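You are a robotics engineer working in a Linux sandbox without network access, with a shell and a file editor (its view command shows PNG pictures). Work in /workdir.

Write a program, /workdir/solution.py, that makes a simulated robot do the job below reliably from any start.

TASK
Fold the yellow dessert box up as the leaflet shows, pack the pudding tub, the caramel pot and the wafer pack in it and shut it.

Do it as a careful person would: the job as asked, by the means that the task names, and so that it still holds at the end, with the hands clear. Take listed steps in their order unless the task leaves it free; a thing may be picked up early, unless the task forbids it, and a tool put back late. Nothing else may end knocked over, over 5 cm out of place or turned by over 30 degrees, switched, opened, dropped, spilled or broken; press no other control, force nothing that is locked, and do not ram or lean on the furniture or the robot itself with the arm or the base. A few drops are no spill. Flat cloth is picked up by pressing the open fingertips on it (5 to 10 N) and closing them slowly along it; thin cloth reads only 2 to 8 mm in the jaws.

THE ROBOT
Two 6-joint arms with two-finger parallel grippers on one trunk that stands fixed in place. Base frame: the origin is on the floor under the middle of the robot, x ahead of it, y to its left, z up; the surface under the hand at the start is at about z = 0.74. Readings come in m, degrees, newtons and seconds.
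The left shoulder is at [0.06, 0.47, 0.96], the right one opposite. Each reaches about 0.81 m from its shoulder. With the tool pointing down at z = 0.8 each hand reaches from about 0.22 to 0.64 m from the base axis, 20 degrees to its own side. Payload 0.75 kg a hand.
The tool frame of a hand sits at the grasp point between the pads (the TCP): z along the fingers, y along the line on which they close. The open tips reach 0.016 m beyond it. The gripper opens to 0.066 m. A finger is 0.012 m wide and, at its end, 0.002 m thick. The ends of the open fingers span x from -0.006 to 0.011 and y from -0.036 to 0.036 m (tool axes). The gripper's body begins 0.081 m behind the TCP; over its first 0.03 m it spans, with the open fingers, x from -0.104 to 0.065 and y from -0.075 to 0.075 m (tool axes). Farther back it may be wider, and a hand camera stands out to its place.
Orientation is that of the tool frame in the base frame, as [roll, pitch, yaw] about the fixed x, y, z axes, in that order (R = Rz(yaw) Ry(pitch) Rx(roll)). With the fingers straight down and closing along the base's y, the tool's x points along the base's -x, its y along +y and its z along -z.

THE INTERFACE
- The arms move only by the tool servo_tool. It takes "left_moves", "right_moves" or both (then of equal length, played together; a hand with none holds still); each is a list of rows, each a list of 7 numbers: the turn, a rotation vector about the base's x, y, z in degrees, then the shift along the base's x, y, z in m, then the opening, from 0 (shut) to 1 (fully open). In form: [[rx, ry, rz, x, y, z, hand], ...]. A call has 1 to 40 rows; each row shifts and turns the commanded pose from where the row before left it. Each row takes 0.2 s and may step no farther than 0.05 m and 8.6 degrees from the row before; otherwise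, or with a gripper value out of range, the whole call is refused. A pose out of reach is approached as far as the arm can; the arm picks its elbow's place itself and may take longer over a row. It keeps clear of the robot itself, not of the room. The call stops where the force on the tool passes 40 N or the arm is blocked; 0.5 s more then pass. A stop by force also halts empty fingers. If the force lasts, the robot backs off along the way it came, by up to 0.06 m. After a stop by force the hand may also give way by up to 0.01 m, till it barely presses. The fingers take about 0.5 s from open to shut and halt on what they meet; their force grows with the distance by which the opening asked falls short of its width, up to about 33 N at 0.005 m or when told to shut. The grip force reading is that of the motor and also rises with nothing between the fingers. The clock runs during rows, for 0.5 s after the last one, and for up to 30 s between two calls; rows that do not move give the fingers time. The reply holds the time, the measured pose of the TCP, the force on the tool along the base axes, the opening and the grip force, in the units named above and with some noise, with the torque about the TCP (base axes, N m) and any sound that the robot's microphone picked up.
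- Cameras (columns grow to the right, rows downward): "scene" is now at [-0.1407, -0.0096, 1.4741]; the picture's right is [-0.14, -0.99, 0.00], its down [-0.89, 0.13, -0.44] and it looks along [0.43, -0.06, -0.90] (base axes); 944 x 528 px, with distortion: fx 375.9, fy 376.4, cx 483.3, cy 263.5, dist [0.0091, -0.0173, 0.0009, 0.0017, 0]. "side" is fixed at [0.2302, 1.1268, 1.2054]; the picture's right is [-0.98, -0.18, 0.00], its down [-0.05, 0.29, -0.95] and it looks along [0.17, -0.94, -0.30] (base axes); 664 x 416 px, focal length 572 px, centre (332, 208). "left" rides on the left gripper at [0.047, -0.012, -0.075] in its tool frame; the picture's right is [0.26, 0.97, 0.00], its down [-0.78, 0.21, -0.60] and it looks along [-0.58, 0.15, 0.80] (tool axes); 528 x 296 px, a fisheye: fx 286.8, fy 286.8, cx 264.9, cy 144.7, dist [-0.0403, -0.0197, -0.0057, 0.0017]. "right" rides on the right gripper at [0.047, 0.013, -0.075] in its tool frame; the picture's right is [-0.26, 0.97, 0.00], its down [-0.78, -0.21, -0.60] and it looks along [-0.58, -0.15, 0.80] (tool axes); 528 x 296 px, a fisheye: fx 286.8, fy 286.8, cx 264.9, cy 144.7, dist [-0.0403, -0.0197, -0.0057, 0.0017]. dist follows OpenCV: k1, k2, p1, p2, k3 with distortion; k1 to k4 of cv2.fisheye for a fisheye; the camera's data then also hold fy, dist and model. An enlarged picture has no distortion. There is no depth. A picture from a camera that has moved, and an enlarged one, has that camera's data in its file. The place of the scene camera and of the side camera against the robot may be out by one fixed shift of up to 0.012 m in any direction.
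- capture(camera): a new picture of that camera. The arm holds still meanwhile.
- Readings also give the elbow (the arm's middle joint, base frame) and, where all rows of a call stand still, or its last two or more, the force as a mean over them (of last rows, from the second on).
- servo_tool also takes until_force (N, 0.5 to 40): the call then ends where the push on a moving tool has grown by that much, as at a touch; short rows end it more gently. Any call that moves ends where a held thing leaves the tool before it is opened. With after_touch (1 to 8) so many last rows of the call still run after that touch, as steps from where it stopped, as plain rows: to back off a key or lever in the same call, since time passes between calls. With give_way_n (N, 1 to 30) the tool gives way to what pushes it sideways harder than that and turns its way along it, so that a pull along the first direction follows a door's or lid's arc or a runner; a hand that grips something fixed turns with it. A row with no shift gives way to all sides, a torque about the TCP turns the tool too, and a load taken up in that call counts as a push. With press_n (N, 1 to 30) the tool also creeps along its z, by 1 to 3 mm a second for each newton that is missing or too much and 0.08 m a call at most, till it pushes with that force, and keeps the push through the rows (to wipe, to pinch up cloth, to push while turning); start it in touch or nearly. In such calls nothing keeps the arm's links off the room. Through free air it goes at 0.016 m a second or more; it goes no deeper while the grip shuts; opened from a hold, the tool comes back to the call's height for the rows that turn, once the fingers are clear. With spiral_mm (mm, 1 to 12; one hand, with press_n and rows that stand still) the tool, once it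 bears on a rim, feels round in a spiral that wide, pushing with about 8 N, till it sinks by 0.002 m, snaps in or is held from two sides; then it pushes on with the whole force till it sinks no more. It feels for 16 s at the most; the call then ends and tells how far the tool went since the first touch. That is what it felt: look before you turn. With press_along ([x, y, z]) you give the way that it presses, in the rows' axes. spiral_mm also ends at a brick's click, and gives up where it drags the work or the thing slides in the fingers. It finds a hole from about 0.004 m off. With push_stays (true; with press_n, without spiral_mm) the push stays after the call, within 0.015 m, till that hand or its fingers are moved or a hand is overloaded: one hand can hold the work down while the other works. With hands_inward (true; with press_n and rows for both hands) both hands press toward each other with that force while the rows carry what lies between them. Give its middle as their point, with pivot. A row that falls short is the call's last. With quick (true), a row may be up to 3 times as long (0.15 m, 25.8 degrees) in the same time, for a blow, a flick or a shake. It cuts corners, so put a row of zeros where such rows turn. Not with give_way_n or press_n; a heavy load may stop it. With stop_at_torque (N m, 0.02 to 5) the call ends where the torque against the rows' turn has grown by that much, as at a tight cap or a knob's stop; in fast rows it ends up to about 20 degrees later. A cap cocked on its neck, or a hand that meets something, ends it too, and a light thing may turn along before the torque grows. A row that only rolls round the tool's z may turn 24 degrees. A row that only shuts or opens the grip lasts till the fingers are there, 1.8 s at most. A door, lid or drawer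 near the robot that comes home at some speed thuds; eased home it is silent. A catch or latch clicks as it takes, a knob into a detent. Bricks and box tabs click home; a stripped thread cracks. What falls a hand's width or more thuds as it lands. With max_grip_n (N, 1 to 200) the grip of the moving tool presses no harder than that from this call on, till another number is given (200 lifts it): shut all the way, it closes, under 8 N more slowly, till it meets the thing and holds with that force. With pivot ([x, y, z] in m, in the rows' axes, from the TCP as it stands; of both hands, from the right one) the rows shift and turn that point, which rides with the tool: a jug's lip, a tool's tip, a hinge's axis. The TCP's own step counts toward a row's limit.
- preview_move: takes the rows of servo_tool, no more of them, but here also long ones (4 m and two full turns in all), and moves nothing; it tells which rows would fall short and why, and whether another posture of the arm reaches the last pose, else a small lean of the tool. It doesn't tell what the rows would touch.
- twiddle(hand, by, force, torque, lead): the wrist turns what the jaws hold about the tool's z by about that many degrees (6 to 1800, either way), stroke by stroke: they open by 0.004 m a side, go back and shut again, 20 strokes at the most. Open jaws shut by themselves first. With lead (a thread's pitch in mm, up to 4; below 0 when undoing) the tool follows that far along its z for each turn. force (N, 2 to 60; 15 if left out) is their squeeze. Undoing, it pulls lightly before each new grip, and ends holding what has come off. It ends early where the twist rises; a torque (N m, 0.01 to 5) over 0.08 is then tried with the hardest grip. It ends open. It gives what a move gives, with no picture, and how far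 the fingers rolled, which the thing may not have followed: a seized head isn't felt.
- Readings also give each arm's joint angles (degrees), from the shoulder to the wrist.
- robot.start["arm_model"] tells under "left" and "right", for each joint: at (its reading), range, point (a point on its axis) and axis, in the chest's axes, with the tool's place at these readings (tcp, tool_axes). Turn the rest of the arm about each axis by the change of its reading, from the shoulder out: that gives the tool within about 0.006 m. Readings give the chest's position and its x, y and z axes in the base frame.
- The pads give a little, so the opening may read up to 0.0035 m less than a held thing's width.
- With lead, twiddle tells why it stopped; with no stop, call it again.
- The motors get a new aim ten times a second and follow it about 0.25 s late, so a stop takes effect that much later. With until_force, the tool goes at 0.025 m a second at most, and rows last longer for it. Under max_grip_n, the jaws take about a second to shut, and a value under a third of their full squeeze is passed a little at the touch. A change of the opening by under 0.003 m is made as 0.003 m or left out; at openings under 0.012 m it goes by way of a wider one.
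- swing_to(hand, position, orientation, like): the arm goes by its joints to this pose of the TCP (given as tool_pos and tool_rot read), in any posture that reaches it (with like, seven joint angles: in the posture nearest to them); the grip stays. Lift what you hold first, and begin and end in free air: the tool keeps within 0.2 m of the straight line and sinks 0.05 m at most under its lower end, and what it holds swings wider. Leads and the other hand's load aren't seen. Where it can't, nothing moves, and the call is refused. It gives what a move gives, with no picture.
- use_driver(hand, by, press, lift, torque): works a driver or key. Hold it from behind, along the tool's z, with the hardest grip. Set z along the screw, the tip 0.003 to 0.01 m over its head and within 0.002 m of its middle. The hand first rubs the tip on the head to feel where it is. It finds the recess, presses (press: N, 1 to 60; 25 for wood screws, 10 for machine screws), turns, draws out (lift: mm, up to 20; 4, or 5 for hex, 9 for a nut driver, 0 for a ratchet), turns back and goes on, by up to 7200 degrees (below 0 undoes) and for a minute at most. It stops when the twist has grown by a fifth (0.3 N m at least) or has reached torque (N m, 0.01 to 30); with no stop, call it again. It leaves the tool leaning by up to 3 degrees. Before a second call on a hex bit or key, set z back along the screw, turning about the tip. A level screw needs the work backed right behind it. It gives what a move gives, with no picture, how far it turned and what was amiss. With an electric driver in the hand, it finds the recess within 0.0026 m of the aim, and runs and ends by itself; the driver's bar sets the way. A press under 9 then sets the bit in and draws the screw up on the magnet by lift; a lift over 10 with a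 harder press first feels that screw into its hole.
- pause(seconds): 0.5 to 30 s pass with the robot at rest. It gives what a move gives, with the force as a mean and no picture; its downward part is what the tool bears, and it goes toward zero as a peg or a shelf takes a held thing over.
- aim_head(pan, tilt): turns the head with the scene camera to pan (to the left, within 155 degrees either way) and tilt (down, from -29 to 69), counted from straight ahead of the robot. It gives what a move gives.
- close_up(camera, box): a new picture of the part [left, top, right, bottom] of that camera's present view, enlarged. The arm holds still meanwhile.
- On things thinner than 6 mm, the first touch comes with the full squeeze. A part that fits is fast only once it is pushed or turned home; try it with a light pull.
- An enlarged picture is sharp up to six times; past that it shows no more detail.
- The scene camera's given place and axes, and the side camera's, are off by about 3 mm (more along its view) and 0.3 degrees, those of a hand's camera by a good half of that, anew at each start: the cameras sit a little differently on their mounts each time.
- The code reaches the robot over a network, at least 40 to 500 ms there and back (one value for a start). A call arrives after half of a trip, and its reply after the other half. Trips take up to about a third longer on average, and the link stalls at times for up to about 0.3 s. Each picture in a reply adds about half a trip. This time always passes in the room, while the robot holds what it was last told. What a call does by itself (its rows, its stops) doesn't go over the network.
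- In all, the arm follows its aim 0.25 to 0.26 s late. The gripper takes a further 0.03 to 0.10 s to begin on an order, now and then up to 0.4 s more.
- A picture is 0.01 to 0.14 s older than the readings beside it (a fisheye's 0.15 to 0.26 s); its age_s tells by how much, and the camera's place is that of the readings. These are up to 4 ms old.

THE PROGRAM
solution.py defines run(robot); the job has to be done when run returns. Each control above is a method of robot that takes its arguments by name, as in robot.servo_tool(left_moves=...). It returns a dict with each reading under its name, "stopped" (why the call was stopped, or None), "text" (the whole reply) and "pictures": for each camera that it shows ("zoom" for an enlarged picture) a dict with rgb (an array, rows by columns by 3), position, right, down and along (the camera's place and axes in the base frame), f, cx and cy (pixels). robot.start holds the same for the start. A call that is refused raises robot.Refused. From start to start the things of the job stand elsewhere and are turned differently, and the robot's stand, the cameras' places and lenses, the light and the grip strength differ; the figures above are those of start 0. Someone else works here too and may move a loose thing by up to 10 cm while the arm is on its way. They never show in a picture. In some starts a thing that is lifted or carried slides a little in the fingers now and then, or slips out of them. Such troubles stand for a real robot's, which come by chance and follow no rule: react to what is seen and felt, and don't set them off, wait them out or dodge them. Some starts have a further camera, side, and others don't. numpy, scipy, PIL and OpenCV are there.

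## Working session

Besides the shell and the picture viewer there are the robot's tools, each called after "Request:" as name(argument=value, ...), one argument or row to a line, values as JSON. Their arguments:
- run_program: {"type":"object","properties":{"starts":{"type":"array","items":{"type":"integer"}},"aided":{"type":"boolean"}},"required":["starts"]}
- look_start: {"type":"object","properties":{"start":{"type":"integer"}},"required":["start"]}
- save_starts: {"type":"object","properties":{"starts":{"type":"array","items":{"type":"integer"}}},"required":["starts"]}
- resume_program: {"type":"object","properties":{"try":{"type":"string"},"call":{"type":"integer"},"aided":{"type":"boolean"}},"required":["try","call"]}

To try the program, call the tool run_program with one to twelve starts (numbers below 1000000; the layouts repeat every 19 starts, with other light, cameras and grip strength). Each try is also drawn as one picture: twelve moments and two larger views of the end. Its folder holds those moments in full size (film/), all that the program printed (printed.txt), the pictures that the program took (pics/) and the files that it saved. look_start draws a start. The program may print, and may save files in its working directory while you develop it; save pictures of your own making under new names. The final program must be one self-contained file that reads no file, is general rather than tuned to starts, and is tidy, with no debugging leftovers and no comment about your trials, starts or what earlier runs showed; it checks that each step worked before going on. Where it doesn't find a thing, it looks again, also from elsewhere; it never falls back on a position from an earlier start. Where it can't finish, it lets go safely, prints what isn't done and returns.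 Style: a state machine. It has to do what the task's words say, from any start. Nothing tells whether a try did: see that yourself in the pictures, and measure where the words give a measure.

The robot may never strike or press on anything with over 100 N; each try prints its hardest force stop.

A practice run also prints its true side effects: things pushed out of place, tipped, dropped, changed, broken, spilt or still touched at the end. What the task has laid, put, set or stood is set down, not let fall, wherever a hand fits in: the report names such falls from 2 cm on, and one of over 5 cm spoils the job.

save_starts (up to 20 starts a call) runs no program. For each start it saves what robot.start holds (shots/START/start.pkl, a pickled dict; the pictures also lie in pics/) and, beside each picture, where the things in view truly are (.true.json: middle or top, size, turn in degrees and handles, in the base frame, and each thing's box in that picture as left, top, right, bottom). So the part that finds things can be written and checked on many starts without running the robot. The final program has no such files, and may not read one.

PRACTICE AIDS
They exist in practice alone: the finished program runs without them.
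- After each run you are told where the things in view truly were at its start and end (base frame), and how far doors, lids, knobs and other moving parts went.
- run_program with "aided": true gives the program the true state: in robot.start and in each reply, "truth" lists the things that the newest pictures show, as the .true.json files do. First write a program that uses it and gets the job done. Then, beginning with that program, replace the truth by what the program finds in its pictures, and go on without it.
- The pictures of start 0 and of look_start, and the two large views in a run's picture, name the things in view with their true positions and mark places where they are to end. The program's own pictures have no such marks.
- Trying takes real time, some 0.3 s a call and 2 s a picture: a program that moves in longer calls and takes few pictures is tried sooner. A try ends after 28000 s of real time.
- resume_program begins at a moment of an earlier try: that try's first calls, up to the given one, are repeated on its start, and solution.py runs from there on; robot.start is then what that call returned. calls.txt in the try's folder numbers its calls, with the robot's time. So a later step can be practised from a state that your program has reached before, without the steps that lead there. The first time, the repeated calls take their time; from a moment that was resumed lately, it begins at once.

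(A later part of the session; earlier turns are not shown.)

Request:
run_program(
  starts=[152,154,157,158,160,162,163,164,165,166,167,170],
)

```text
start 152: the program ran to its end; ended at 1107 s after 468 calls; force stops 0; side effects: none; picture: runs/090_start152/film.png
truly, at the start (base frame, m): yellow dessert box middle [0.397, -0.026, 0.757], turned 180.0 degrees; pudding tub middle [0.434, 0.217, 0.772], turned -55.0 degrees; yellow dessert box inside top [0.397, -0.028, 0.759], turned 180.0 degrees; caramel pot middle [0.306, 0.31, 0.772], turned 4.0 degrees; wafer pack middle [0.524, 0.146, 0.772], turned -74.0 degrees; yellow dessert box right side middle [0.281, -0.025, 0.757], turned to 0.0 degrees (shut 90.0, open 0.0); white prep board middle [0.397, -0.028, 0.748], turned -90.0 degrees; yellow dessert box back wall middle [0.396, -0.117, 0.757], turned to -0.0 degrees (shut 90.0, open 0.0); yellow dessert box front wall middle [0.397, 0.065, 0.757], turned to -0.0 degrees (shut 90.0, open 0.0); yellow dessert box right back ear middle [0.28, -0.115, 0.757], turned to 0.0 degrees (shut 90.0, open 0.0); yellow dessert box right front ear middle [0.282, 0.068, 0.757], turned to -0.0 degrees (shut 90.0, open 0.0); yellow dessert box wall top middle [0.398, 0.092, 0.757], turned to -0.0 degrees (shut 90.0, open 0.0); yellow dessert box inner wall middle [0.398, 0.119, 0.757], turned to 0.0 degrees (shut 90.0, open 0.0); yellow dessert box left side middle [0.512, -0.027, 0.757], turned to 0.0 degrees (shut 90.0, open 0.0); yellow dessert box lid middle [0.395, -0.202, 0.757], turned to 0.0 degrees (shut 90.0, open 0.0); yellow dessert box left back ear middle [0.511, -0.117, 0.757], turned to 0.0 degrees (shut 90.0, open 0.0)
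truly, at the end (base frame, m): yellow dessert box middle [0.393, 0.0, 0.757], turned -179.0 degrees; pudding tub middle [0.341, -0.006, 0.775], turned -56.0 degrees; yellow dessert box inside top [0.393, -0.002, 0.759], turned -179.0 degrees; caramel pot middle [0.391, -0.031, 0.775], turned 2.0 degrees; wafer pack middle [0.44, -0.011, 0.775], turned -89.0 degrees; yellow dessert box wall top middle [0.392, 0.063, 0.806], turned to 80.0 degrees (shut 90.0, open 0.0); yellow dessert box right back ear middle [0.329, -0.064, 0.782], turned to 90.5 degrees (shut 90.0, open 0.0); yellow dessert box back wall middle [0.394, -0.068, 0.782], turned to 87.6 degrees (shut 90.0, open 0.0); yellow dessert box right front ear middle [0.329, 0.062, 0.782], turned to 89.6 degrees (shut 90.0, open 0.0); yellow dessert box front wall middle [0.392, 0.067, 0.782], turned to 89.5 degrees (shut 90.0, open 0.0); yellow dessert box inner wall middle [0.392, 0.059, 0.783], turned to 99.0 degrees (shut 90.0, open 0.0); yellow dessert box lid flap middle [0.392, 0.055, 0.781], turned to 85.1 degrees (shut 90.0, open 0.0); yellow dessert box left front ear middle [0.454, 0.064, 0.782], turned to 89.6 degrees (shut 90.0, open 0.0); yellow dessert box left back ear middle [0.459, -0.062, 0.782], turned to 90.5 degrees (shut 90.0, open 0.0)
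truly, parts that move: yellow dessert box right side turns from 90 (shut) to 0 (open) degrees: 0 at the start, 0 to 147.4 on the way, 89.8 at the end; yellow dessert box back wall turns from 90 (shut) to 0 (open) degrees: -0 at the start, -3.2 to 90.7 on the way, 87.6 at the end; yellow dessert box front wall turns from 90 (shut) to 0 (open) degrees: -0 at the start, -0 to 91.1 on the way, 89.5 at the end; yellow dessert box right back ear turns from 90 (shut) to 0 (open) degrees: 0 at the start, -28.6 to 172 on the way, 90.5 at the end; yellow dessert box right front ear turns from 90 (shut) to 0 (open) degrees: -0 at the start, -28.7 to 138.7 on the way, 89.6 at the end; yellow dessert box wall top turns from 90 (shut) to 0 (open) degrees: -0 at the start, -0 to 96.6 on the way, 80 at the end; yellow dessert box inner wall turns from 90 (shut) to 0 (open) degrees: 0 at the start, 0 to 109.1 on the way, 99 at the end; yellow dessert box left side turns from 90 (shut) to 0 (open) degrees: 0 at the start, 0 to 144.3 on the way, 89.8 at the end
The box is folded, packed and shut.

start 154: the program ran to its end; ended at 1132 s after 466 calls; force stops 0; side effects: none; picture: runs/090_start154/film.png
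truly, at the start (base frame, m): yellow dessert box middle [0.442, -0.163, 0.757], turned 180.0 degrees; pudding tub middle [0.337, 0.179, 0.772], turned -54.0 degrees; yellow dessert box inside top [0.442, -0.165, 0.759], turned 180.0 degrees; caramel pot middle [0.503, 0.067, 0.772], turned -61.0 degrees; wafer pack middle [0.466, 0.203, 0.772], turned 122.0 degrees; yellow dessert box right front ear middle [0.327, -0.071, 0.757], turned to -0.0 degrees (shut 90.0, open 0.0); yellow dessert box right side middle [0.327, -0.163, 0.757], turned to 0.0 degrees (shut 90.0, open 0.0); yellow dessert box front wall middle [0.442, -0.073, 0.757], turned to -0.0 degrees (shut 90.0, open 0.0); yellow dessert box wall top middle [0.442, -0.045, 0.757], turned to -0.0 degrees (shut 90.0, open 0.0); yellow dessert box inner wall middle [0.443, -0.018, 0.757], turned to 0.0 degrees (shut 90.0, open 0.0); white prep board middle [0.442, -0.165, 0.748], turned -90.0 degrees; yellow dessert box right back ear middle [0.327, -0.253, 0.757], turned to 0.0 degrees (shut 90.0, open 0.0); yellow dessert box back wall middle [0.442, -0.254, 0.757], turned to -0.0 degrees (shut 90.0, open 0.0); yellow dessert box left front ear middle [0.558, -0.071, 0.757], turned to -0.0 degrees (shut 90.0, open 0.0); yellow dessert box left side middle [0.558, -0.164, 0.757], turned to 0.0 degrees (shut 90.0, open 0.0); yellow dessert box right lid wing middle [0.337, -0.342, 0.757], turned to 0.0 degrees (shut 90.0, open 0.0)
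truly, at the end (base frame, m): yellow dessert box middle [0.398, 0.008, 0.757], turned -178.0 degrees; pudding tub middle [0.352, 0.005, 0.775], turned -52.0 degrees; yellow dessert box inside top [0.398, 0.006, 0.759], turned -178.0 degrees; caramel pot middle [0.395, -0.016, 0.775], turned -60.0 degrees; wafer pack middle [0.444, -0.002, 0.775], turned 92.0 degrees; white prep board middle [0.442, -0.165, 0.748], turned -90.0 degrees; yellow dessert box wall top middle [0.396, 0.072, 0.806], turned to 84.4 degrees (shut 90.0, open 0.0); yellow dessert box right front ear middle [0.334, 0.069, 0.782], turned to 89.6 degrees (shut 90.0, open 0.0); yellow dessert box front wall middle [0.396, 0.075, 0.782], turned to 89.4 degrees (shut 90.0, open 0.0); yellow dessert box inner wall middle [0.396, 0.068, 0.783], turned to 94.7 degrees (shut 90.0, open 0.0); yellow dessert box right back ear middle [0.336, -0.057, 0.782], turned to 89.9 degrees (shut 90.0, open 0.0); yellow dessert box lid flap middle [0.396, 0.063, 0.783], turned to 85.7 degrees (shut 90.0, open 0.0); yellow dessert box back wall middle [0.4, -0.06, 0.782], turned to 87.5 degrees (shut 90.0, open 0.0); yellow dessert box left front ear middle [0.458, 0.073, 0.782], turned to 89.6 degrees (shut 90.0, open 0.0)
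truly, parts that move: yellow dessert box right front ear turns from 90 (shut) to 0 (open) degrees: -0 at the start, -29.4 to 140 on the way, 89.6 at the end; yellow dessert box right side turns from 90 (shut) to 0 (open) degrees: 0 at the start, 0 to 147.6 on the way, 89.8 at the end; yellow dessert box front wall turns from 90 (shut) to 0 (open) degrees: -0 at the start, -0 to 90.8 on the way, 89.4 at the end; yellow dessert box wall top turns from 90 (shut) to 0 (open) degrees: -0 at the start, -0 to 96.4 on the way, 84.4 at the end; yellow dessert box inner wall turns from 90 (shut) to 0 (open) degrees: 0 at the start, 0 to 109.7 on the way, 94.7 at the end; yellow dessert box right back ear turns from 90 (shut) to 0 (open) degrees: 0 at the start, -29.4 to 170.1 on the way, 89.9 at the end; yellow dessert box back wall turns from 90 (shut) to 0 (open) degrees: -0 at the start, -3.4 to 90.7 on the way, 87.5 at the end; yellow dessert box left front ear turns from 90 (shut) to 0 (open) degrees: -0 at the start, -23.8 to 138.4 on the way, 89.6 at the end
The box is folded, packed and shut.

start 157: the program ran to its end; ended at 1189 s after 495 calls; force stops 0; side effects: none; picture: runs/090_start157/film.png
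truly, at the start (base frame, m): yellow dessert box middle [0.395, -0.222, 0.757], turned -180.0 degrees; pudding tub middle [0.412, 0.211, 0.765], turned 1.0 degrees; yellow dessert box inside top [0.395, -0.224, 0.759], turned -180.0 degrees; caramel pot middle [0.408, 0.004, 0.772], turned 91.0 degrees; wafer pack middle [0.351, -0.005, 0.772], turned -97.0 degrees; yellow dessert box inner wall middle [0.394, -0.077, 0.757], turned to 0.0 degrees (shut 90.0, open 0.0); yellow dessert box back wall middle [0.396, -0.313, 0.757], turned to -0.0 degrees (shut 90.0, open 0.0); yellow dessert box left back ear middle [0.511, -0.312, 0.757], turned to 0.0 degrees (shut 90.0, open 0.0); yellow dessert box left side middle [0.511, -0.221, 0.757], turned to 0.0 degrees (shut 90.0, open 0.0); yellow dessert box wall top middle [0.394, -0.104, 0.757], turned to 0.0 degrees (shut 90.0, open 0.0); white prep board middle [0.395, -0.224, 0.748], turned -90.0 degrees; yellow dessert box lid middle [0.397, -0.399, 0.757], turned to 0.0 degrees (shut 90.0, open 0.0); yellow dessert box left lid wing middle [0.502, -0.401, 0.757], turned to 0.0 degrees (shut 90.0, open 0.0); yellow dessert box front wall middle [0.394, -0.132, 0.757], turned to -0.0 degrees (shut 90.0, open 0.0); yellow dessert box right front ear middle [0.279, -0.131, 0.757], turned to -0.0 degrees (shut 90.0, open 0.0); yellow dessert box right back ear middle [0.28, -0.314, 0.757], turned to 0.0 degrees (shut 90.0, open 0.0)
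truly, at the end (base frame, m): yellow dessert box middle [0.39, 0.014, 0.757], turned -177.0 degrees; pudding tub middle [0.342, 0.007, 0.775], turned 11.0 degrees; yellow dessert box inside top [0.39, 0.013, 0.759], turned -177.0 degrees; caramel pot middle [0.388, -0.012, 0.775], turned 93.0 degrees; wafer pack middle [0.434, 0.002, 0.775], turned -86.0 degrees; white prep board middle [0.395, -0.224, 0.748], turned -90.0 degrees; yellow dessert box wall top middle [0.387, 0.078, 0.806], turned to 86.8 degrees (shut 90.0, open 0.0); yellow dessert box right front ear middle [0.325, 0.075, 0.782], turned to 89.6 degrees (shut 90.0, open 0.0); yellow dessert box front wall middle [0.387, 0.081, 0.782], turned to 89.4 degrees (shut 90.0, open 0.0); yellow dessert box inner wall middle [0.388, 0.074, 0.782], turned to 92.3 degrees (shut 90.0, open 0.0); yellow dessert box lid flap middle [0.388, 0.069, 0.785], turned to 86.7 degrees (shut 90.0, open 0.0); yellow dessert box right back ear middle [0.329, -0.052, 0.782], turned to 89.9 degrees (shut 90.0, open 0.0); yellow dessert box left front ear middle [0.45, 0.08, 0.782], turned to 89.6 degrees (shut 90.0, open 0.0); yellow dessert box back wall middle [0.393, -0.053, 0.782], turned to 87.4 degrees (shut 90.0, open 0.0)
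truly, parts that move: yellow dessert box inner wall turns from 90 (shut) to 0 (open) degrees: 0 at the start, 0 to 109.2 on the way, 92.3 at the end; yellow dessert box back wall turns from 90 (shut) to 0 (open) degrees: -0 at the start, -3.4 to 90.7 on the way, 87.4 at the end; yellow dessert box left back ear turns from 90 (shut) to 0 (open) degrees: 0 at the start, -21.9 to 172 on the way, 93.9 at the end; yellow dessert box left side turns from 90 (shut) to 0 (open) degrees: 0 at the start, 0 to 144.7 on the way, 89.8 at the end; yellow dessert box wall top turns from 90 (shut) to 0 (open) degrees: 0 at the start, 0 to 96.7 on the way, 86.8 at the end; yellow dessert box lid turns from 90 (shut) to 0 (open) degrees: 0 at the start, -0.3 to 93 on the way, 93 at the end; yellow dessert box left lid wing turns from 90 (shut) to 0 (open) degrees: 0 at the start, 0 to 172 on the way, 90.7 at the end; yellow dessert box front wall turns from 90 (shut) to 0 (open) degrees: -0 at the start, -0 to 90.9 on the way, 89.4 at the end
pack: the caramel pot is no longer where it was
The box is folded, packed and shut.

start 158: the program ran to its end; ended at 1014 s after 434 calls; force stops 0; side effects: none; picture: runs/090_start158/film.png
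truly, at the start (base frame, m): yellow dessert box middle [0.497, -0.062, 0.757], turned -180.0 degrees; pudding tub middle [0.426, 0.154, 0.772], turned -130.0 degrees; yellow dessert box inside top [0.497, -0.064, 0.759], turned -180.0 degrees; caramel pot middle [0.587, 0.296, 0.772], turned 57.0 degrees; wafer pack middle [0.444, 0.28, 0.772], turned -143.0 degrees; yellow dessert box right side middle [0.381, -0.063, 0.757], turned to 0.0 degrees (shut 90.0, open 0.0); yellow dessert box right front ear middle [0.381, 0.03, 0.757], turned to -0.0 degrees (shut 90.0, open 0.0); yellow dessert box right back ear middle [0.382, -0.153, 0.757], turned to 0.0 degrees (shut 90.0, open 0.0); yellow dessert box front wall middle [0.496, 0.028, 0.757], turned to -0.0 degrees (shut 90.0, open 0.0); white prep board middle [0.497, -0.064, 0.748], turned -90.0 degrees; yellow dessert box wall top middle [0.496, 0.056, 0.757], turned to -0.0 degrees (shut 90.0, open 0.0); yellow dessert box inner wall middle [0.496, 0.083, 0.757], turned to 0.0 degrees (shut 90.0, open 0.0); yellow dessert box back wall middle [0.497, -0.153, 0.757], turned to -0.0 degrees (shut 90.0, open 0.0); yellow dessert box right lid wing middle [0.393, -0.242, 0.757], turned to 0.0 degrees (shut 90.0, open 0.0); yellow dessert box lid middle [0.497, -0.239, 0.757], turned to 0.0 degrees (shut 90.0, open 0.0); yellow dessert box left side middle [0.612, -0.062, 0.757], turned to 0.0 degrees (shut 90.0, open 0.0)
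truly, at the end (base frame, m): yellow dessert box middle [0.419, 0.031, 0.757], turned -178.0 degrees; pudding tub middle [0.37, 0.021, 0.775], turned -129.0 degrees; yellow dessert box inside top [0.419, 0.029, 0.759], turned -178.0 degrees; caramel pot middle [0.417, 0.002, 0.775], turned 60.0 degrees; wafer pack middle [0.464, 0.019, 0.775], turned -88.0 degrees; yellow dessert box wall top middle [0.417, 0.094, 0.806], turned to 85.1 degrees (shut 90.0, open 0.0); yellow dessert box right front ear middle [0.354, 0.092, 0.782], turned to 89.6 degrees (shut 90.0, open 0.0); yellow dessert box front wall middle [0.417, 0.098, 0.782], turned to 89.4 degrees (shut 90.0, open 0.0); yellow dessert box inner wall middle [0.417, 0.091, 0.782], turned to 94.0 degrees (shut 90.0, open 0.0); yellow dessert box lid flap middle [0.417, 0.086, 0.781], turned to 85.2 degrees (shut 90.0, open 0.0); yellow dessert box left front ear middle [0.479, 0.096, 0.782], turned to 89.6 degrees (shut 90.0, open 0.0)
truly, parts that move: yellow dessert box right side turns from 90 (shut) to 0 (open) degrees: 0 at the start, -0.7 to 145.3 on the way, 89.7 at the end; yellow dessert box right front ear turns from 90 (shut) to 0 (open) degrees: -0 at the start, -23.7 to 141.9 on the way, 89.6 at the end; yellow dessert box right back ear turns from 90 (shut) to 0 (open) degrees: 0 at the start, -23.6 to 172 on the way, 94 at the end; yellow dessert box front wall turns from 90 (shut) to 0 (open) degrees: -0 at the start, -0 to 90.9 on the way, 89.4 at the end; yellow dessert box wall top turns from 90 (shut) to 0 (open) degrees: -0 at the start, -0 to 96.6 on the way, 85.1 at the end; yellow dessert box inner wall turns from 90 (shut) to 0 (open) degrees: 0 at the start, 0 to 109.6 on the way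, 94 at the end; yellow dessert box back wall turns from 90 (shut) to 0 (open) degrees: -0 at the start, -3.4 to 90.7 on the way, 90.7 at the end; yellow dessert box right lid wing turns from 90 (shut) to 0 (open) degrees: 0 at the start, -0.1 to 172 on the way, 91.9 at the end
The box is folded, packed and shut.

start 160: the program ran to its end; ended at 1095 s after 448 calls; force stops 0; side effects: none; picture: runs/090_start160/film.png
truly, at the start (base frame, m): yellow dessert box middle [0.44, -0.095, 0.757], turned -180.0 degrees; pudding tub middle [0.313, 0.216, 0.772], turned -112.0 degrees; yellow dessert box inside top [0.44, -0.097, 0.759], turned -180.0 degrees; caramel pot middle [0.404, 0.122, 0.772], turned 0.0 degrees; wafer pack middle [0.429, 0.258, 0.772], turned -105.0 degrees; yellow dessert box right side middle [0.324, -0.096, 0.757], turned to 0.0 degrees (shut 90.0, open 0.0); yellow dessert box right front ear middle [0.324, -0.003, 0.757], turned to -0.0 degrees (shut 90.0, open 0.0); yellow dessert box right back ear middle [0.325, -0.186, 0.757], turned to 0.0 degrees (shut 90.0, open 0.0); white prep board middle [0.44, -0.097, 0.748], turned -90.0 degrees; yellow dessert box front wall middle [0.44, -0.004, 0.757], turned to -0.0 degrees (shut 90.0, open 0.0); yellow dessert box back wall middle [0.441, -0.186, 0.757], turned to -0.0 degrees (shut 90.0, open 0.0); yellow dessert box wall top middle [0.44, 0.023, 0.757], turned to -0.0 degrees (shut 90.0, open 0.0); yellow dessert box inner wall middle [0.439, 0.05, 0.757], turned to 0.0 degrees (shut 90.0, open 0.0); yellow dessert box right lid wing middle [0.336, -0.275, 0.757], turned to 0.0 degrees (shut 90.0, open 0.0); yellow dessert box lid middle [0.441, -0.272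, 0.757], turned to 0.0 degrees (shut 90.0, open 0.0); yellow dessert box left side middle [0.556, -0.095, 0.757], turned to 0.0 degrees (shut 90.0, open 0.0)
truly, at the end (base frame, m): yellow dessert box middle [0.388, 0.006, 0.757], turned -179.0 degrees; pudding tub middle [0.339, 0.002, 0.775], turned -113.0 degrees; yellow dessert box inside top [0.388, 0.004, 0.759], turned -179.0 degrees; caramel pot middle [0.387, -0.023, 0.775], turned 0.0 degrees; wafer pack middle [0.434, -0.008, 0.775], turned -88.0 degrees; yellow dessert box wall top middle [0.388, 0.069, 0.806], turned to 87.4 degrees (shut 90.0, open 0.0); yellow dessert box right front ear middle [0.325, 0.068, 0.782], turned to 89.6 degrees (shut 90.0, open 0.0); yellow dessert box front wall middle [0.388, 0.073, 0.782], turned to 89.4 degrees (shut 90.0, open 0.0); white prep board middle [0.44, -0.097, 0.748], turned -90.0 degrees; yellow dessert box right back ear middle [0.325, -0.058, 0.782], turned to 89.6 degrees (shut 90.0, open 0.0); yellow dessert box inner wall middle [0.388, 0.066, 0.782], turned to 91.7 degrees (shut 90.0, open 0.0); yellow dessert box back wall middle [0.389, -0.062, 0.782], turned to 87.6 degrees (shut 90.0, open 0.0); yellow dessert box lid flap middle [0.388, 0.061, 0.781], turned to 85.2 degrees (shut 90.0, open 0.0); yellow dessert box left front ear middle [0.45, 0.07, 0.782], turned to 89.6 degrees (shut 90.0, open 0.0); yellow dessert box left back ear middle [0.454, -0.057, 0.782], turned to 89.8 degrees (shut 90.0, open 0.0)
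truly, parts that move: yellow dessert box right side turns from 90 (shut) to 0 (open) degrees: 0 at the start, 0 to 147.1 on the way, 89.7 at the end; yellow dessert box right front ear turns from 90 (shut) to 0 (open) degrees: -0 at the start, -28 to 137.6 on the way, 89.6 at the end; yellow dessert box right back ear turns from 90 (shut) to 0 (open) degrees: 0 at the start, -28 to 169.8 on the way, 89.6 at the end; yellow dessert box front wall turns from 90 (shut) to 0 (open) degrees: -0 at the start, -0 to 90.9 on the way, 89.4 at the end; yellow dessert box back wall turns from 90 (shut) to 0 (open) degrees: -0 at the start, -3.4 to 90.7 on the way, 87.6 at the end; yellow dessert box wall top turns from 90 (shut) to 0 (open) degrees: -0 at the start, -0 to 96 on the way, 87.4 at the end; yellow dessert box inner wall turns from 90 (shut) to 0 (open) degrees: 0 at the start, 0 to 108.4 on the way, 91.7 at the end; yellow dessert box right lid wing turns from 90 (shut) to 0 (open) degrees: 0 at the start, 0 to 172 on the way, 94.3 at the end
The box is folded, packed and shut.

start 162: the program ran to its end; ended at 1255 s after 480 calls; force stops 0; side effects: none; picture: runs/090_start162/film.png
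truly, at the start (base frame, m): yellow dessert box middle [0.432, -0.169, 0.757], turned -179.0 degrees; pudding tub middle [0.414, 0.085, 0.772], turned 38.0 degrees; yellow dessert box inside top [0.432, -0.171, 0.759], turned -179.0 degrees; caramel pot middle [0.585, 0.138, 0.772], turned -140.0 degrees; wafer pack middle [0.466, 0.186, 0.772], turned 133.0 degrees; yellow dessert box right side middle [0.316, -0.171, 0.757], turned to 0.0 degrees (shut 90.0, open 0.0); yellow dessert box back wall middle [0.433, -0.26, 0.757], turned to -0.0 degrees (shut 90.0, open 0.0); white prep board middle [0.432, -0.171, 0.748], turned -89.0 degrees; yellow dessert box right back ear middle [0.317, -0.261, 0.757], turned to 0.0 degrees (shut 90.0, open 0.0); yellow dessert box front wall middle [0.431, -0.079, 0.757], turned to -0.0 degrees (shut 90.0, open 0.0); yellow dessert box right front ear middle [0.315, -0.078, 0.757], turned to -0.0 degrees (shut 90.0, open 0.0); yellow dessert box wall top middle [0.431, -0.051, 0.757], turned to -0.0 degrees (shut 90.0, open 0.0); yellow dessert box lid middle [0.434, -0.346, 0.757], turned to 0.0 degrees (shut 90.0, open 0.0); yellow dessert box right lid wing middle [0.329, -0.35, 0.757], turned to 0.0 degrees (shut 90.0, open 0.0); yellow dessert box left side middle [0.547, -0.168, 0.757], turned to 0.0 degrees (shut 90.0, open 0.0); yellow dessert box inner wall middle [0.43, -0.024, 0.757], turned to 0.0 degrees (shut 90.0, open 0.0)
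truly, at the end (base frame, m): yellow dessert box middle [0.397, 0.004, 0.757], turned -178.0 degrees; pudding tub middle [0.345, 0.0, 0.775], turned 43.0 degrees; yellow dessert box inside top [0.397, 0.002, 0.759], turned -178.0 degrees; caramel pot middle [0.398, -0.021, 0.775], turned -139.0 degrees; wafer pack middle [0.443, -0.004, 0.775], turned 93.0 degrees; white prep board middle [0.432, -0.171, 0.748], turned -89.0 degrees; yellow dessert box wall top middle [0.395, 0.067, 0.806], turned to 87.4 degrees (shut 90.0, open 0.0); yellow dessert box right front ear middle [0.333, 0.065, 0.782], turned to 89.6 degrees (shut 90.0, open 0.0); yellow dessert box front wall middle [0.395, 0.07, 0.782], turned to 89.4 degrees (shut 90.0, open 0.0); yellow dessert box right back ear middle [0.334, -0.061, 0.782], turned to 89.9 degrees (shut 90.0, open 0.0); yellow dessert box back wall middle [0.398, -0.064, 0.782], turned to 87.5 degrees (shut 90.0, open 0.0); yellow dessert box inner wall middle [0.395, 0.063, 0.782], turned to 91.8 degrees (shut 90.0, open 0.0); yellow dessert box lid flap middle [0.395, 0.059, 0.782], turned to 85.4 degrees (shut 90.0, open 0.0); yellow dessert box left front ear middle [0.457, 0.069, 0.782], turned to 89.6 degrees (shut 90.0, open 0.0)
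truly, parts that move: yellow dessert box right side turns from 90 (shut) to 0 (open) degrees: 0 at the start, 0 to 146.6 on the way, 89.8 at the end; yellow dessert box back wall turns from 90 (shut) to 0 (open) degrees: -0 at the start, -3.4 to 90.7 on the way, 87.5 at the end; yellow dessert box right back ear turns from 90 (shut) to 0 (open) degrees: 0 at the start, -27.6 to 170.3 on the way, 89.9 at the end; yellow dessert box front wall turns from 90 (shut) to 0 (open) degrees: -0 at the start, -0.7 to 91 on the way, 89.4 at the end; yellow dessert box right front ear turns from 90 (shut) to 0 (open) degrees: -0 at the start, -27.6 to 143.9 on the way, 89.6 at the end; yellow dessert box wall top turns from 90 (shut) to 0 (open) degrees: -0 at the start, -0 to 96.8 on the way, 87.4 at the end; yellow dessert box lid turns from 90 (shut) to 0 (open) degrees: 0 at the start, -0.9 to 94.3 on the way, 94.3 at the end; yellow dessert box right lid wing turns from 90 (shut) to 0 (open) degrees: 0 at the start, -0.2 to 172 on the way, 92.4 at the end
The box is folded, packed and shut.

start 163: the program ran to its end; ended at 1109 s after 470 calls; force stops 0; side effects: none; picture: runs/090_start163/film.png
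truly, at the start (base frame, m): yellow dessert box middle [0.4, -0.128, 0.757], turned 180.0 degrees; pudding tub middle [0.362, 0.103, 0.772], turned 132.0 degrees; yellow dessert box inside top [0.4, -0.13, 0.759], turned 180.0 degrees; caramel pot middle [0.455, 0.245, 0.772], turned 68.0 degrees; wafer pack middle [0.348, 0.205, 0.772], turned 177.0 degrees; yellow dessert box right side middle [0.284, -0.128, 0.757], turned to 0.0 degrees (shut 90.0, open 0.0); yellow dessert box right back ear middle [0.285, -0.219, 0.757], turned to 0.0 degrees (shut 90.0, open 0.0); yellow dessert box right front ear middle [0.284, -0.036, 0.757], turned to -0.0 degrees (shut 90.0, open 0.0); white prep board middle [0.4, -0.13, 0.748], turned -90.0 degrees; yellow dessert box front wall middle [0.4, -0.038, 0.757], turned to -0.0 degrees (shut 90.0, open 0.0); yellow dessert box back wall middle [0.4, -0.219, 0.757], turned to -0.0 degrees (shut 90.0, open 0.0); yellow dessert box wall top middle [0.4, -0.01, 0.757], turned to -0.0 degrees (shut 90.0, open 0.0); yellow dessert box inner wall middle [0.4, 0.017, 0.757], turned to 0.0 degrees (shut 90.0, open 0.0); yellow dessert box right lid wing middle [0.295, -0.307, 0.757], turned to 0.0 degrees (shut 90.0, open 0.0); yellow dessert box left side middle [0.516, -0.128, 0.757], turned to 0.0 degrees (shut 90.0, open 0.0); yellow dessert box lid middle [0.4, -0.305, 0.757], turned to 0.0 degrees (shut 90.0, open 0.0)
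truly, at the end (base frame, m): yellow dessert box middle [0.395, 0.006, 0.757], turned -180.0 degrees; pudding tub middle [0.349, 0.0, 0.775], turned 134.0 degrees; yellow dessert box inside top [0.395, 0.004, 0.759], turned -180.0 degrees; caramel pot middle [0.395, -0.024, 0.775], turned 69.0 degrees; wafer pack middle [0.443, -0.006, 0.775], turned -88.0 degrees; white prep board middle [0.4, -0.129, 0.748], turned -90.0 degrees; yellow dessert box wall top middle [0.395, 0.07, 0.806], turned to 83.4 degrees (shut 90.0, open 0.0); yellow dessert box right front ear middle [0.332, 0.069, 0.782], turned to 89.6 degrees (shut 90.0, open 0.0); yellow dessert box front wall middle [0.395, 0.073, 0.782], turned to 89.4 degrees (shut 90.0, open 0.0); yellow dessert box inner wall middle [0.395, 0.066, 0.783], turned to 95.7 degrees (shut 90.0, open 0.0); yellow dessert box right back ear middle [0.331, -0.057, 0.782], turned to 90.1 degrees (shut 90.0, open 0.0); yellow dessert box lid flap middle [0.395, 0.061, 0.784], turned to 86.2 degrees (shut 90.0, open 0.0); yellow dessert box back wall middle [0.395, -0.062, 0.782], turned to 87.5 degrees (shut 90.0, open 0.0); yellow dessert box left front ear middle [0.457, 0.07, 0.782], turned to 89.6 degrees (shut 90.0, open 0.0)
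truly, parts that move: yellow dessert box right side turns from 90 (shut) to 0 (open) degrees: 0 at the start, 0 to 147.7 on the way, 89.8 at the end; yellow dessert box right back ear turns from 90 (shut) to 0 (open) degrees: 0 at the start, -30 to 172 on the way, 90.1 at the end; yellow dessert box right front ear turns from 90 (shut) to 0 (open) degrees: -0 at the start, -30 to 141.9 on the way, 89.6 at the end; yellow dessert box front wall turns from 90 (shut) to 0 (open) degrees: -0 at the start, -0 to 91.2 on the way, 89.4 at the end; yellow dessert box back wall turns from 90 (shut) to 0 (open) degrees: -0 at the start, -3.4 to 90.7 on the way, 87.5 at the end; yellow dessert box wall top turns from 90 (shut) to 0 (open) degrees: -0 at the start, -0 to 96.6 on the way, 83.4 at the end; yellow dessert box inner wall turns from 90 (shut) to 0 (open) degrees: 0 at the start, 0 to 109.6 on the way, 95.7 at the end; yellow dessert box right lid wing turns from 90 (shut) to 0 (open) degrees: 0 at the start, -0.3 to 172 on the way, 93.2 at the end
The box is folded, packed and shut.

start 164: the program ran to its end; ended at 1209 s after 470 calls; force stops 0; side effects: none; picture: runs/090_start164/film.png
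truly, at the start (base frame, m): yellow dessert box middle [0.441, -0.172, 0.757], turned -179.0 degrees; pudding tub middle [0.348, 0.203, 0.772], turned -140.0 degrees; yellow dessert box inside top [0.441, -0.174, 0.759], turned -179.0 degrees; caramel pot middle [0.367, 0.082, 0.772], turned -20.0 degrees; wafer pack middle [0.286, 0.111, 0.772], turned 85.0 degrees; yellow dessert box right side middle [0.325, -0.174, 0.757], turned to 0.0 degrees (shut 90.0, open 0.0); yellow dessert box right back ear middle [0.327, -0.264, 0.757], turned to 0.0 degrees (shut 90.0, open 0.0); yellow dessert box back wall middle [0.443, -0.263, 0.757], turned to -0.0 degrees (shut 90.0, open 0.0); white prep board middle [0.441, -0.174, 0.748], turned -89.0 degrees; yellow dessert box right front ear middle [0.324, -0.081, 0.757], turned to -0.0 degrees (shut 90.0, open 0.0); yellow dessert box front wall middle [0.44, -0.081, 0.757], turned to -0.0 degrees (shut 90.0, open 0.0); yellow dessert box wall top middle [0.439, -0.054, 0.757], turned to -0.0 degrees (shut 90.0, open 0.0); yellow dessert box right lid wing middle [0.339, -0.353, 0.757], turned to 0.0 degrees (shut 90.0, open 0.0); yellow dessert box lid middle [0.444, -0.348, 0.757], turned to 0.0 degrees (shut 90.0, open 0.0); yellow dessert box inner wall middle [0.439, -0.027, 0.757], turned to 0.0 degrees (shut 90.0, open 0.0); yellow dessert box left side middle [0.557, -0.17, 0.757], turned to 0.0 degrees (shut 90.0, open 0.0)
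truly, at the end (base frame, m): yellow dessert box middle [0.389, 0.001, 0.757], turned 179.0 degrees; pudding tub middle [0.34, -0.002, 0.775], turned -140.0 degrees; yellow dessert box inside top [0.389, -0.001, 0.759], turned 179.0 degrees; caramel pot middle [0.387, -0.024, 0.775], turned -21.0 degrees; wafer pack middle [0.436, -0.013, 0.775], turned 90.0 degrees; white prep board middle [0.441, -0.173, 0.748], turned -89.0 degrees; yellow dessert box wall top middle [0.389, 0.064, 0.806], turned to 87.9 degrees (shut 90.0, open 0.0); yellow dessert box right front ear middle [0.327, 0.065, 0.782], turned to 89.6 degrees (shut 90.0, open 0.0); yellow dessert box front wall middle [0.39, 0.068, 0.782], turned to 89.4 degrees (shut 90.0, open 0.0); yellow dessert box right back ear middle [0.324, -0.062, 0.782], turned to 90.3 degrees (shut 90.0, open 0.0); yellow dessert box back wall middle [0.388, -0.067, 0.782], turned to 87.6 degrees (shut 90.0, open 0.0); yellow dessert box inner wall middle [0.389, 0.06, 0.782], turned to 91.2 degrees (shut 90.0, open 0.0); yellow dessert box lid flap middle [0.389, 0.056, 0.781], turned to 85.3 degrees (shut 90.0, open 0.0); yellow dessert box left front ear middle [0.452, 0.063, 0.782], turned to 89.6 degrees (shut 90.0, open 0.0); yellow dessert box left back ear middle [0.453, -0.063, 0.782], turned to 90.4 degrees (shut 90.0, open 0.0)
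truly, parts that move: yellow dessert box right side turns from 90 (shut) to 0 (open) degrees: 0 at the start, 0 to 146.8 on the way, 89.8 at the end; yellow dessert box right back ear turns from 90 (shut) to 0 (open) degrees: 0 at the start, -27.8 to 172 on the way, 90.3 at the end; yellow dessert box back wall turns from 90 (shut) to 0 (open) degrees: -0 at the start, -3.4 to 90.7 on the way, 87.6 at the end; yellow dessert box right front ear turns from 90 (shut) to 0 (open) degrees: -0 at the start, -27.8 to 138.5 on the way, 89.6 at the end; yellow dessert box front wall turns from 90 (shut) to 0 (open) degrees: -0 at the start, -0 to 90.9 on the way, 89.4 at the end; yellow dessert box wall top turns from 90 (shut) to 0 (open) degrees: -0 at the start, -0 to 96.6 on the way, 87.9 at the end; yellow dessert box right lid wing turns from 90 (shut) to 0 (open) degrees: 0 at the start, -0.1 to 172 on the way, 92.9 at the end; yellow dessert box lid turns from 90 (shut) to 0 (open) degrees: 0 at the start, -0.3 to 94.4 on the way, 94.4 at the end
The box is folded, packed and shut.

start 165: the program ran to its end; ended at 1119 s after 477 calls; force stops 0; side effects: none; picture: runs/090_start165/film.png
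truly, at the start (base frame, m): yellow dessert box middle [0.45, -0.278, 0.757], turned 180.0 degrees; pudding tub middle [0.402, 0.113, 0.772], turned -178.0 degrees; yellow dessert box inside top [0.45, -0.28, 0.759], turned 180.0 degrees; caramel pot middle [0.507, 0.073, 0.772], turned -94.0 degrees; wafer pack middle [0.548, 0.0, 0.772], turned -50.0 degrees; yellow dessert box right side middle [0.334, -0.278, 0.757], turned to 0.0 degrees (shut 90.0, open 0.0); yellow dessert box right back ear middle [0.335, -0.369, 0.757], turned to 0.0 degrees (shut 90.0, open 0.0); yellow dessert box inner wall middle [0.45, -0.133, 0.757], turned to 0.0 degrees (shut 90.0, open 0.0); yellow dessert box back wall middle [0.45, -0.369, 0.757], turned to -0.0 degrees (shut 90.0, open 0.0); yellow dessert box right front ear middle [0.334, -0.186, 0.757], turned to -0.0 degrees (shut 90.0, open 0.0); white prep board middle [0.45, -0.28, 0.748], turned -90.0 degrees; yellow dessert box wall top middle [0.45, -0.16, 0.757], turned to -0.0 degrees (shut 90.0, open 0.0); yellow dessert box front wall middle [0.45, -0.188, 0.757], turned to -0.0 degrees (shut 90.0, open 0.0); yellow dessert box right lid wing middle [0.345, -0.457, 0.757], turned to 0.0 degrees (shut 90.0, open 0.0); yellow dessert box lid middle [0.45, -0.455, 0.757], turned to 0.0 degrees (shut 90.0, open 0.0); yellow dessert box left side middle [0.566, -0.278, 0.757], turned to 0.0 degrees (shut 90.0, open 0.0)
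truly, at the end (base frame, m): yellow dessert box middle [0.387, 0.0, 0.757], turned -178.0 degrees; pudding tub middle [0.336, -0.003, 0.775], turned -176.0 degrees; yellow dessert box inside top [0.387, -0.002, 0.759], turned -178.0 degrees; caramel pot middle [0.386, -0.024, 0.775], turned -89.0 degrees; wafer pack middle [0.436, -0.01, 0.775], turned -87.0 degrees; white prep board middle [0.45, -0.28, 0.748], turned -90.0 degrees; yellow dessert box wall top middle [0.385, 0.063, 0.806], turned to 79.8 degrees (shut 90.0, open 0.0); yellow dessert box right front ear middle [0.323, 0.061, 0.782], turned to 89.6 degrees (shut 90.0, open 0.0); yellow dessert box front wall middle [0.385, 0.067, 0.782], turned to 89.5 degrees (shut 90.0, open 0.0); yellow dessert box right back ear middle [0.324, -0.065, 0.782], turned to 89.9 degrees (shut 90.0, open 0.0); yellow dessert box back wall middle [0.389, -0.068, 0.782], turned to 87.5 degrees (shut 90.0, open 0.0); yellow dessert box inner wall middle [0.386, 0.059, 0.783], turned to 99.2 degrees (shut 90.0, open 0.0); yellow dessert box lid flap middle [0.386, 0.055, 0.783], turned to 85.8 degrees (shut 90.0, open 0.0); yellow dessert box left front ear middle [0.448, 0.065, 0.782], turned to 89.6 degrees (shut 90.0, open 0.0); yellow dessert box left back ear middle [0.453, -0.062, 0.782], turned to 89.9 degrees (shut 90.0, open 0.0)
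truly, parts that move: yellow dessert box right side turns from 90 (shut) to 0 (open) degrees: 0 at the start, -0.3 to 147.1 on the way, 89.8 at the end; yellow dessert box right back ear turns from 90 (shut) to 0 (open) degrees: 0 at the start, -28.1 to 172 on the way, 89.9 at the end; yellow dessert box inner wall turns from 90 (shut) to 0 (open) degrees: 0 at the start, 0 to 109.7 on the way, 99.2 at the end; yellow dessert box back wall turns from 90 (shut) to 0 (open) degrees: -0 at the start, -0.8 to 90.7 on the way, 87.5 at the end; yellow dessert box right front ear turns from 90 (shut) to 0 (open) degrees: -0 at the start, -28.1 to 139.6 on the way, 89.6 at the end; yellow dessert box wall top turns from 90 (shut) to 0 (open) degrees: -0 at the start, -0 to 96.5 on the way, 79.8 at the end; yellow dessert box front wall turns from 90 (shut) to 0 (open) degrees: -0 at the start, -0 to 90.9 on the way, 89.5 at the end; yellow dessert box right lid wing turns from 90 (shut) to 0 (open) degrees: 0 at the start, -0.2 to 172 on the way, 91.8 at the end
The box is folded, packed and shut.

start 166: the program ran to its end; ended at 1301 s after 490 calls; force stops 0; side effects: none; picture: runs/090_start166/film.png
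truly, at the start (base frame, m): yellow dessert box middle [0.387, -0.207, 0.757], turned -178.0 degrees; pudding tub middle [0.462, 0.164, 0.772], turned -69.0 degrees; yellow dessert box inside top [0.387, -0.209, 0.759], turned -178.0 degrees; caramel pot middle [0.346, 0.167, 0.772], turned 179.0 degrees; wafer pack middle [0.324, 0.101, 0.772], turned -174.0 degrees; yellow dessert box inner wall middle [0.383, -0.062, 0.757], turned to 0.0 degrees (shut 90.0, open 0.0); yellow dessert box right front ear middle [0.269, -0.118, 0.757], turned to -0.0 degrees (shut 90.0, open 0.0); yellow dessert box right side middle [0.272, -0.21, 0.757], turned to 0.0 degrees (shut 90.0, open 0.0); yellow dessert box front wall middle [0.385, -0.116, 0.757], turned to -0.0 degrees (shut 90.0, open 0.0); yellow dessert box wall top middle [0.384, -0.089, 0.757], turned to -0.0 degrees (shut 90.0, open 0.0); white prep board middle [0.387, -0.209, 0.748], turned -88.0 degrees; yellow dessert box right back ear middle [0.274, -0.301, 0.757], turned to 0.0 degrees (shut 90.0, open 0.0); yellow dessert box back wall middle [0.39, -0.298, 0.757], turned to -0.0 degrees (shut 90.0, open 0.0); yellow dessert box left front ear middle [0.5, -0.111, 0.757], turned to -0.0 degrees (shut 90.0, open 0.0); yellow dessert box left side middle [0.503, -0.204, 0.757], turned to 0.0 degrees (shut 90.0, open 0.0); yellow dessert box left back ear middle [0.505, -0.294, 0.757], turned to 0.0 degrees (shut 90.0, open 0.0)
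truly, at the end (base frame, m): yellow dessert box middle [0.395, 0.013, 0.757], turned -177.0 degrees; pudding tub middle [0.347, 0.008, 0.775], turned -65.0 degrees; yellow dessert box inside top [0.395, 0.011, 0.759], turned -177.0 degrees; caramel pot middle [0.396, -0.012, 0.775], turned -176.0 degrees; wafer pack middle [0.438, 0.0, 0.775], turned -87.0 degrees; white prep board middle [0.387, -0.208, 0.748], turned -88.0 degrees; yellow dessert box wall top middle [0.391, 0.076, 0.806], turned to 86.9 degrees (shut 90.0, open 0.0); yellow dessert box right front ear middle [0.329, 0.073, 0.782], turned to 89.6 degrees (shut 90.0, open 0.0); yellow dessert box front wall middle [0.391, 0.08, 0.782], turned to 89.4 degrees (shut 90.0, open 0.0); yellow dessert box inner wall middle [0.392, 0.072, 0.782], turned to 92.3 degrees (shut 90.0, open 0.0); yellow dessert box right back ear middle [0.334, -0.054, 0.782], turned to 90.1 degrees (shut 90.0, open 0.0); yellow dessert box lid flap middle [0.392, 0.068, 0.782], turned to 85.4 degrees (shut 90.0, open 0.0); yellow dessert box left front ear middle [0.454, 0.08, 0.782], turned to 89.6 degrees (shut 90.0, open 0.0); yellow dessert box back wall middle [0.399, -0.055, 0.782], turned to 87.6 degrees (shut 90.0, open 0.0)
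truly, parts that move: yellow dessert box inner wall turns from 90 (shut) to 0 (open) degrees: 0 at the start, 0 to 109.8 on the way, 92.3 at the end; yellow dessert box right front ear turns from 90 (shut) to 0 (open) degrees: -0 at the start, -27.6 to 142.6 on the way, 89.6 at the end; yellow dessert box right side turns from 90 (shut) to 0 (open) degrees: 0 at the start, 0 to 146.7 on the way, 89.7 at the end; yellow dessert box front wall turns from 90 (shut) to 0 (open) degrees: -0 at the start, -0 to 91.3 on the way, 89.4 at the end; yellow dessert box wall top turns from 90 (shut) to 0 (open) degrees: -0 at the start, -0 to 96.6 on the way, 86.9 at the end; yellow dessert box right back ear turns from 90 (shut) to 0 (open) degrees: 0 at the start, -27.6 to 170.5 on the way, 90.1 at the end; yellow dessert box back wall turns from 90 (shut) to 0 (open) degrees: -0 at the start, -3.4 to 90.7 on the way, 87.6 at the end; yellow dessert box left front ear turns from 90 (shut) to 0 (open) degrees: -0 at the start, -21.5 to 134.3 on the way, 89.6 at the end
The box is folded, packed and shut.

start 167: the program ran to its end; ended at 1026 s after 443 calls; force stops 0; side effects: none; picture: runs/090_start167/film.png
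truly, at the start (base frame, m): yellow dessert box middle [0.443, 0.005, 0.757], turned -180.0 degrees; pudding tub middle [0.447, 0.232, 0.772], turned 92.0 degrees; yellow dessert box inside top [0.443, 0.004, 0.759], turned -180.0 degrees; caramel pot middle [0.326, 0.236, 0.772], turned 46.0 degrees; wafer pack middle [0.515, 0.339, 0.772], turned 1.0 degrees; yellow dessert box right side middle [0.327, 0.004, 0.757], turned to 0.0 degrees (shut 90.0, open 0.0); yellow dessert box right back ear middle [0.328, -0.086, 0.757], turned to 0.0 degrees (shut 90.0, open 0.0); yellow dessert box back wall middle [0.443, -0.085, 0.757], turned to -0.0 degrees (shut 90.0, open 0.0); white prep board middle [0.443, 0.004, 0.748], turned -90.0 degrees; yellow dessert box right front ear middle [0.326, 0.097, 0.757], turned to -0.0 degrees (shut 90.0, open 0.0); yellow dessert box right lid wing middle [0.339, -0.175, 0.757], turned to 0.0 degrees (shut 90.0, open 0.0); yellow dessert box front wall middle [0.442, 0.096, 0.757], turned to -0.0 degrees (shut 90.0, open 0.0); yellow dessert box lid middle [0.444, -0.171, 0.757], turned to 0.0 degrees (shut 90.0, open 0.0); yellow dessert box wall top middle [0.442, 0.123, 0.757], turned to -0.0 degrees (shut 90.0, open 0.0); yellow dessert box inner wall middle [0.442, 0.15, 0.757], turned to 0.0 degrees (shut 90.0, open 0.0); yellow dessert box left side middle [0.558, 0.006, 0.757], turned to 0.0 degrees (shut 90.0, open 0.0)
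truly, at the end (base frame, m): yellow dessert box middle [0.398, 0.007, 0.757], turned -179.0 degrees; pudding tub middle [0.349, -0.003, 0.775], turned 93.0 degrees; yellow dessert box inside top [0.398, 0.005, 0.759], turned -179.0 degrees; caramel pot middle [0.396, -0.026, 0.775], turned 50.0 degrees; wafer pack middle [0.444, -0.008, 0.775], turned 92.0 degrees; yellow dessert box wall top middle [0.397, 0.071, 0.806], turned to 82.2 degrees (shut 90.0, open 0.0); yellow dessert box right front ear middle [0.334, 0.069, 0.782], turned to 89.6 degrees (shut 90.0, open 0.0); yellow dessert box front wall middle [0.396, 0.074, 0.782], turned to 89.5 degrees (shut 90.0, open 0.0); yellow dessert box right back ear middle [0.335, -0.057, 0.782], turned to 90.2 degrees (shut 90.0, open 0.0); yellow dessert box inner wall middle [0.397, 0.067, 0.783], turned to 96.9 degrees (shut 90.0, open 0.0); yellow dessert box back wall middle [0.4, -0.06, 0.782], turned to 87.6 degrees (shut 90.0, open 0.0); yellow dessert box lid flap middle [0.397, 0.062, 0.78], turned to 84.8 degrees (shut 90.0, open 0.0); yellow dessert box left front ear middle [0.459, 0.072, 0.782], turned to 89.6 degrees (shut 90.0, open 0.0)
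truly, parts that move: yellow dessert box right side turns from 90 (shut) to 0 (open) degrees: 0 at the start, 0 to 147.2 on the way, 89.8 at the end; yellow dessert box right back ear turns from 90 (shut) to 0 (open) degrees: 0 at the start, -28.1 to 172 on the way, 90.2 at the end; yellow dessert box back wall turns from 90 (shut) to 0 (open) degrees: -0 at the start, -3.3 to 90.7 on the way, 87.6 at the end; yellow dessert box right front ear turns from 90 (shut) to 0 (open) degrees: -0 at the start, -28.1 to 139.4 on the way, 89.6 at the end; yellow dessert box right lid wing turns from 90 (shut) to 0 (open) degrees: 0 at the start, -0.2 to 172 on the way, 91.8 at the end; yellow dessert box front wall turns from 90 (shut) to 0 (open) degrees: -0 at the start, -0 to 91.1 on the way, 89.5 at the end; yellow dessert box lid turns from 90 (shut) to 0 (open) degrees: 0 at the start, -0.4 to 94.9 on the way, 94.9 at the end; yellow dessert box wall top turns from 90 (shut) to 0 (open) degrees: -0 at the start, -0 to 96.4 on the way, 82.2 at the end
The box is folded, packed and shut.

start 170: the program ran to its end; ended at 1291 s after 486 calls; force stops 0; side effects: none; picture: runs/090_start170/film.png
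truly, at the start (base frame, m): yellow dessert box middle [0.493, -0.149, 0.757], turned 179.0 degrees; pudding tub middle [0.417, 0.075, 0.772], turned 164.0 degrees; yellow dessert box inside top [0.493, -0.151, 0.759], turned 179.0 degrees; caramel pot middle [0.411, 0.222, 0.772], turned 12.0 degrees; wafer pack middle [0.488, 0.105, 0.772], turned 97.0 degrees; yellow dessert box right side middle [0.378, -0.147, 0.757], turned to 0.0 degrees (shut 90.0, open 0.0); yellow dessert box right front ear middle [0.379, -0.055, 0.757], turned to -0.0 degrees (shut 90.0, open 0.0); yellow dessert box right back ear middle [0.376, -0.237, 0.757], turned to 0.0 degrees (shut 90.0, open 0.0); white prep board middle [0.493, -0.151, 0.748], turned -91.0 degrees; yellow dessert box front wall middle [0.495, -0.058, 0.757], turned to -0.0 degrees (shut 90.0, open 0.0); yellow dessert box right lid wing middle [0.386, -0.326, 0.757], turned to 0.0 degrees (shut 90.0, open 0.0); yellow dessert box back wall middle [0.492, -0.24, 0.757], turned to -0.0 degrees (shut 90.0, open 0.0); yellow dessert box wall top middle [0.495, -0.031, 0.757], turned to -0.0 degrees (shut 90.0, open 0.0); yellow dessert box inner wall middle [0.495, -0.004, 0.757], turned to 0.0 degrees (shut 90.0, open 0.0); yellow dessert box lid middle [0.491, -0.325, 0.757], turned to 0.0 degrees (shut 90.0, open 0.0); yellow dessert box left side middle [0.609, -0.151, 0.757], turned to 0.0 degrees (shut 90.0, open 0.0)
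truly, at the end (base frame, m): yellow dessert box middle [0.423, 0.03, 0.757], turned -178.0 degrees; pudding tub middle [0.372, 0.025, 0.775], turned 167.0 degrees; yellow dessert box inside top [0.423, 0.028, 0.759], turned -178.0 degrees; caramel pot middle [0.425, 0.006, 0.775], turned 14.0 degrees; wafer pack middle [0.469, 0.018, 0.775], turned 93.0 degrees; yellow dessert box wall top middle [0.421, 0.093, 0.806], turned to 80.7 degrees (shut 90.0, open 0.0); yellow dessert box right front ear middle [0.359, 0.091, 0.782], turned to 89.6 degrees (shut 90.0, open 0.0); white prep board middle [0.493, -0.15, 0.748], turned -91.0 degrees; yellow dessert box front wall middle [0.421, 0.097, 0.782], turned to 89.5 degrees (shut 90.0, open 0.0); yellow dessert box inner wall middle [0.421, 0.09, 0.783], turned to 98.4 degrees (shut 90.0, open 0.0); yellow dessert box lid flap middle [0.421, 0.085, 0.78], turned to 84.7 degrees (shut 90.0, open 0.0); yellow dessert box left front ear middle [0.483, 0.095, 0.782], turned to 89.6 degrees (shut 90.0, open 0.0)
truly, parts that move: yellow dessert box right side turns from 90 (shut) to 0 (open) degrees: 0 at the start, -0.5 to 147.1 on the way, 89.8 at the end; yellow dessert box right front ear turns from 90 (shut) to 0 (open) degrees: -0 at the start, -28 to 141.3 on the way, 89.6 at the end; yellow dessert box right back ear turns from 90 (shut) to 0 (open) degrees: 0 at the start, -28 to 171.8 on the way, 94.1 at the end; yellow dessert box front wall turns from 90 (shut) to 0 (open) degrees: -0 at the start, -0 to 91.3 on the way, 89.5 at the end; yellow dessert box right lid wing turns from 90 (shut) to 0 (open) degrees: 0 at the start, 0 to 172 on the way, 93.4 at the end; yellow dessert box back wall turns from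 90 (shut) to 0 (open) degrees: -0 at the start, -3.4 to 90.7 on the way, 90.7 at the end; yellow dessert box wall top turns from 90 (shut) to 0 (open) degrees: -0 at the start, -0 to 96.9 on the way, 80.7 at the end; yellow dessert box inner wall turns from 90 (shut) to 0 (open) degrees: 0 at the start, 0 to 109.5 on the way, 98.4 at the end
The box is folded, packed and shut.
```

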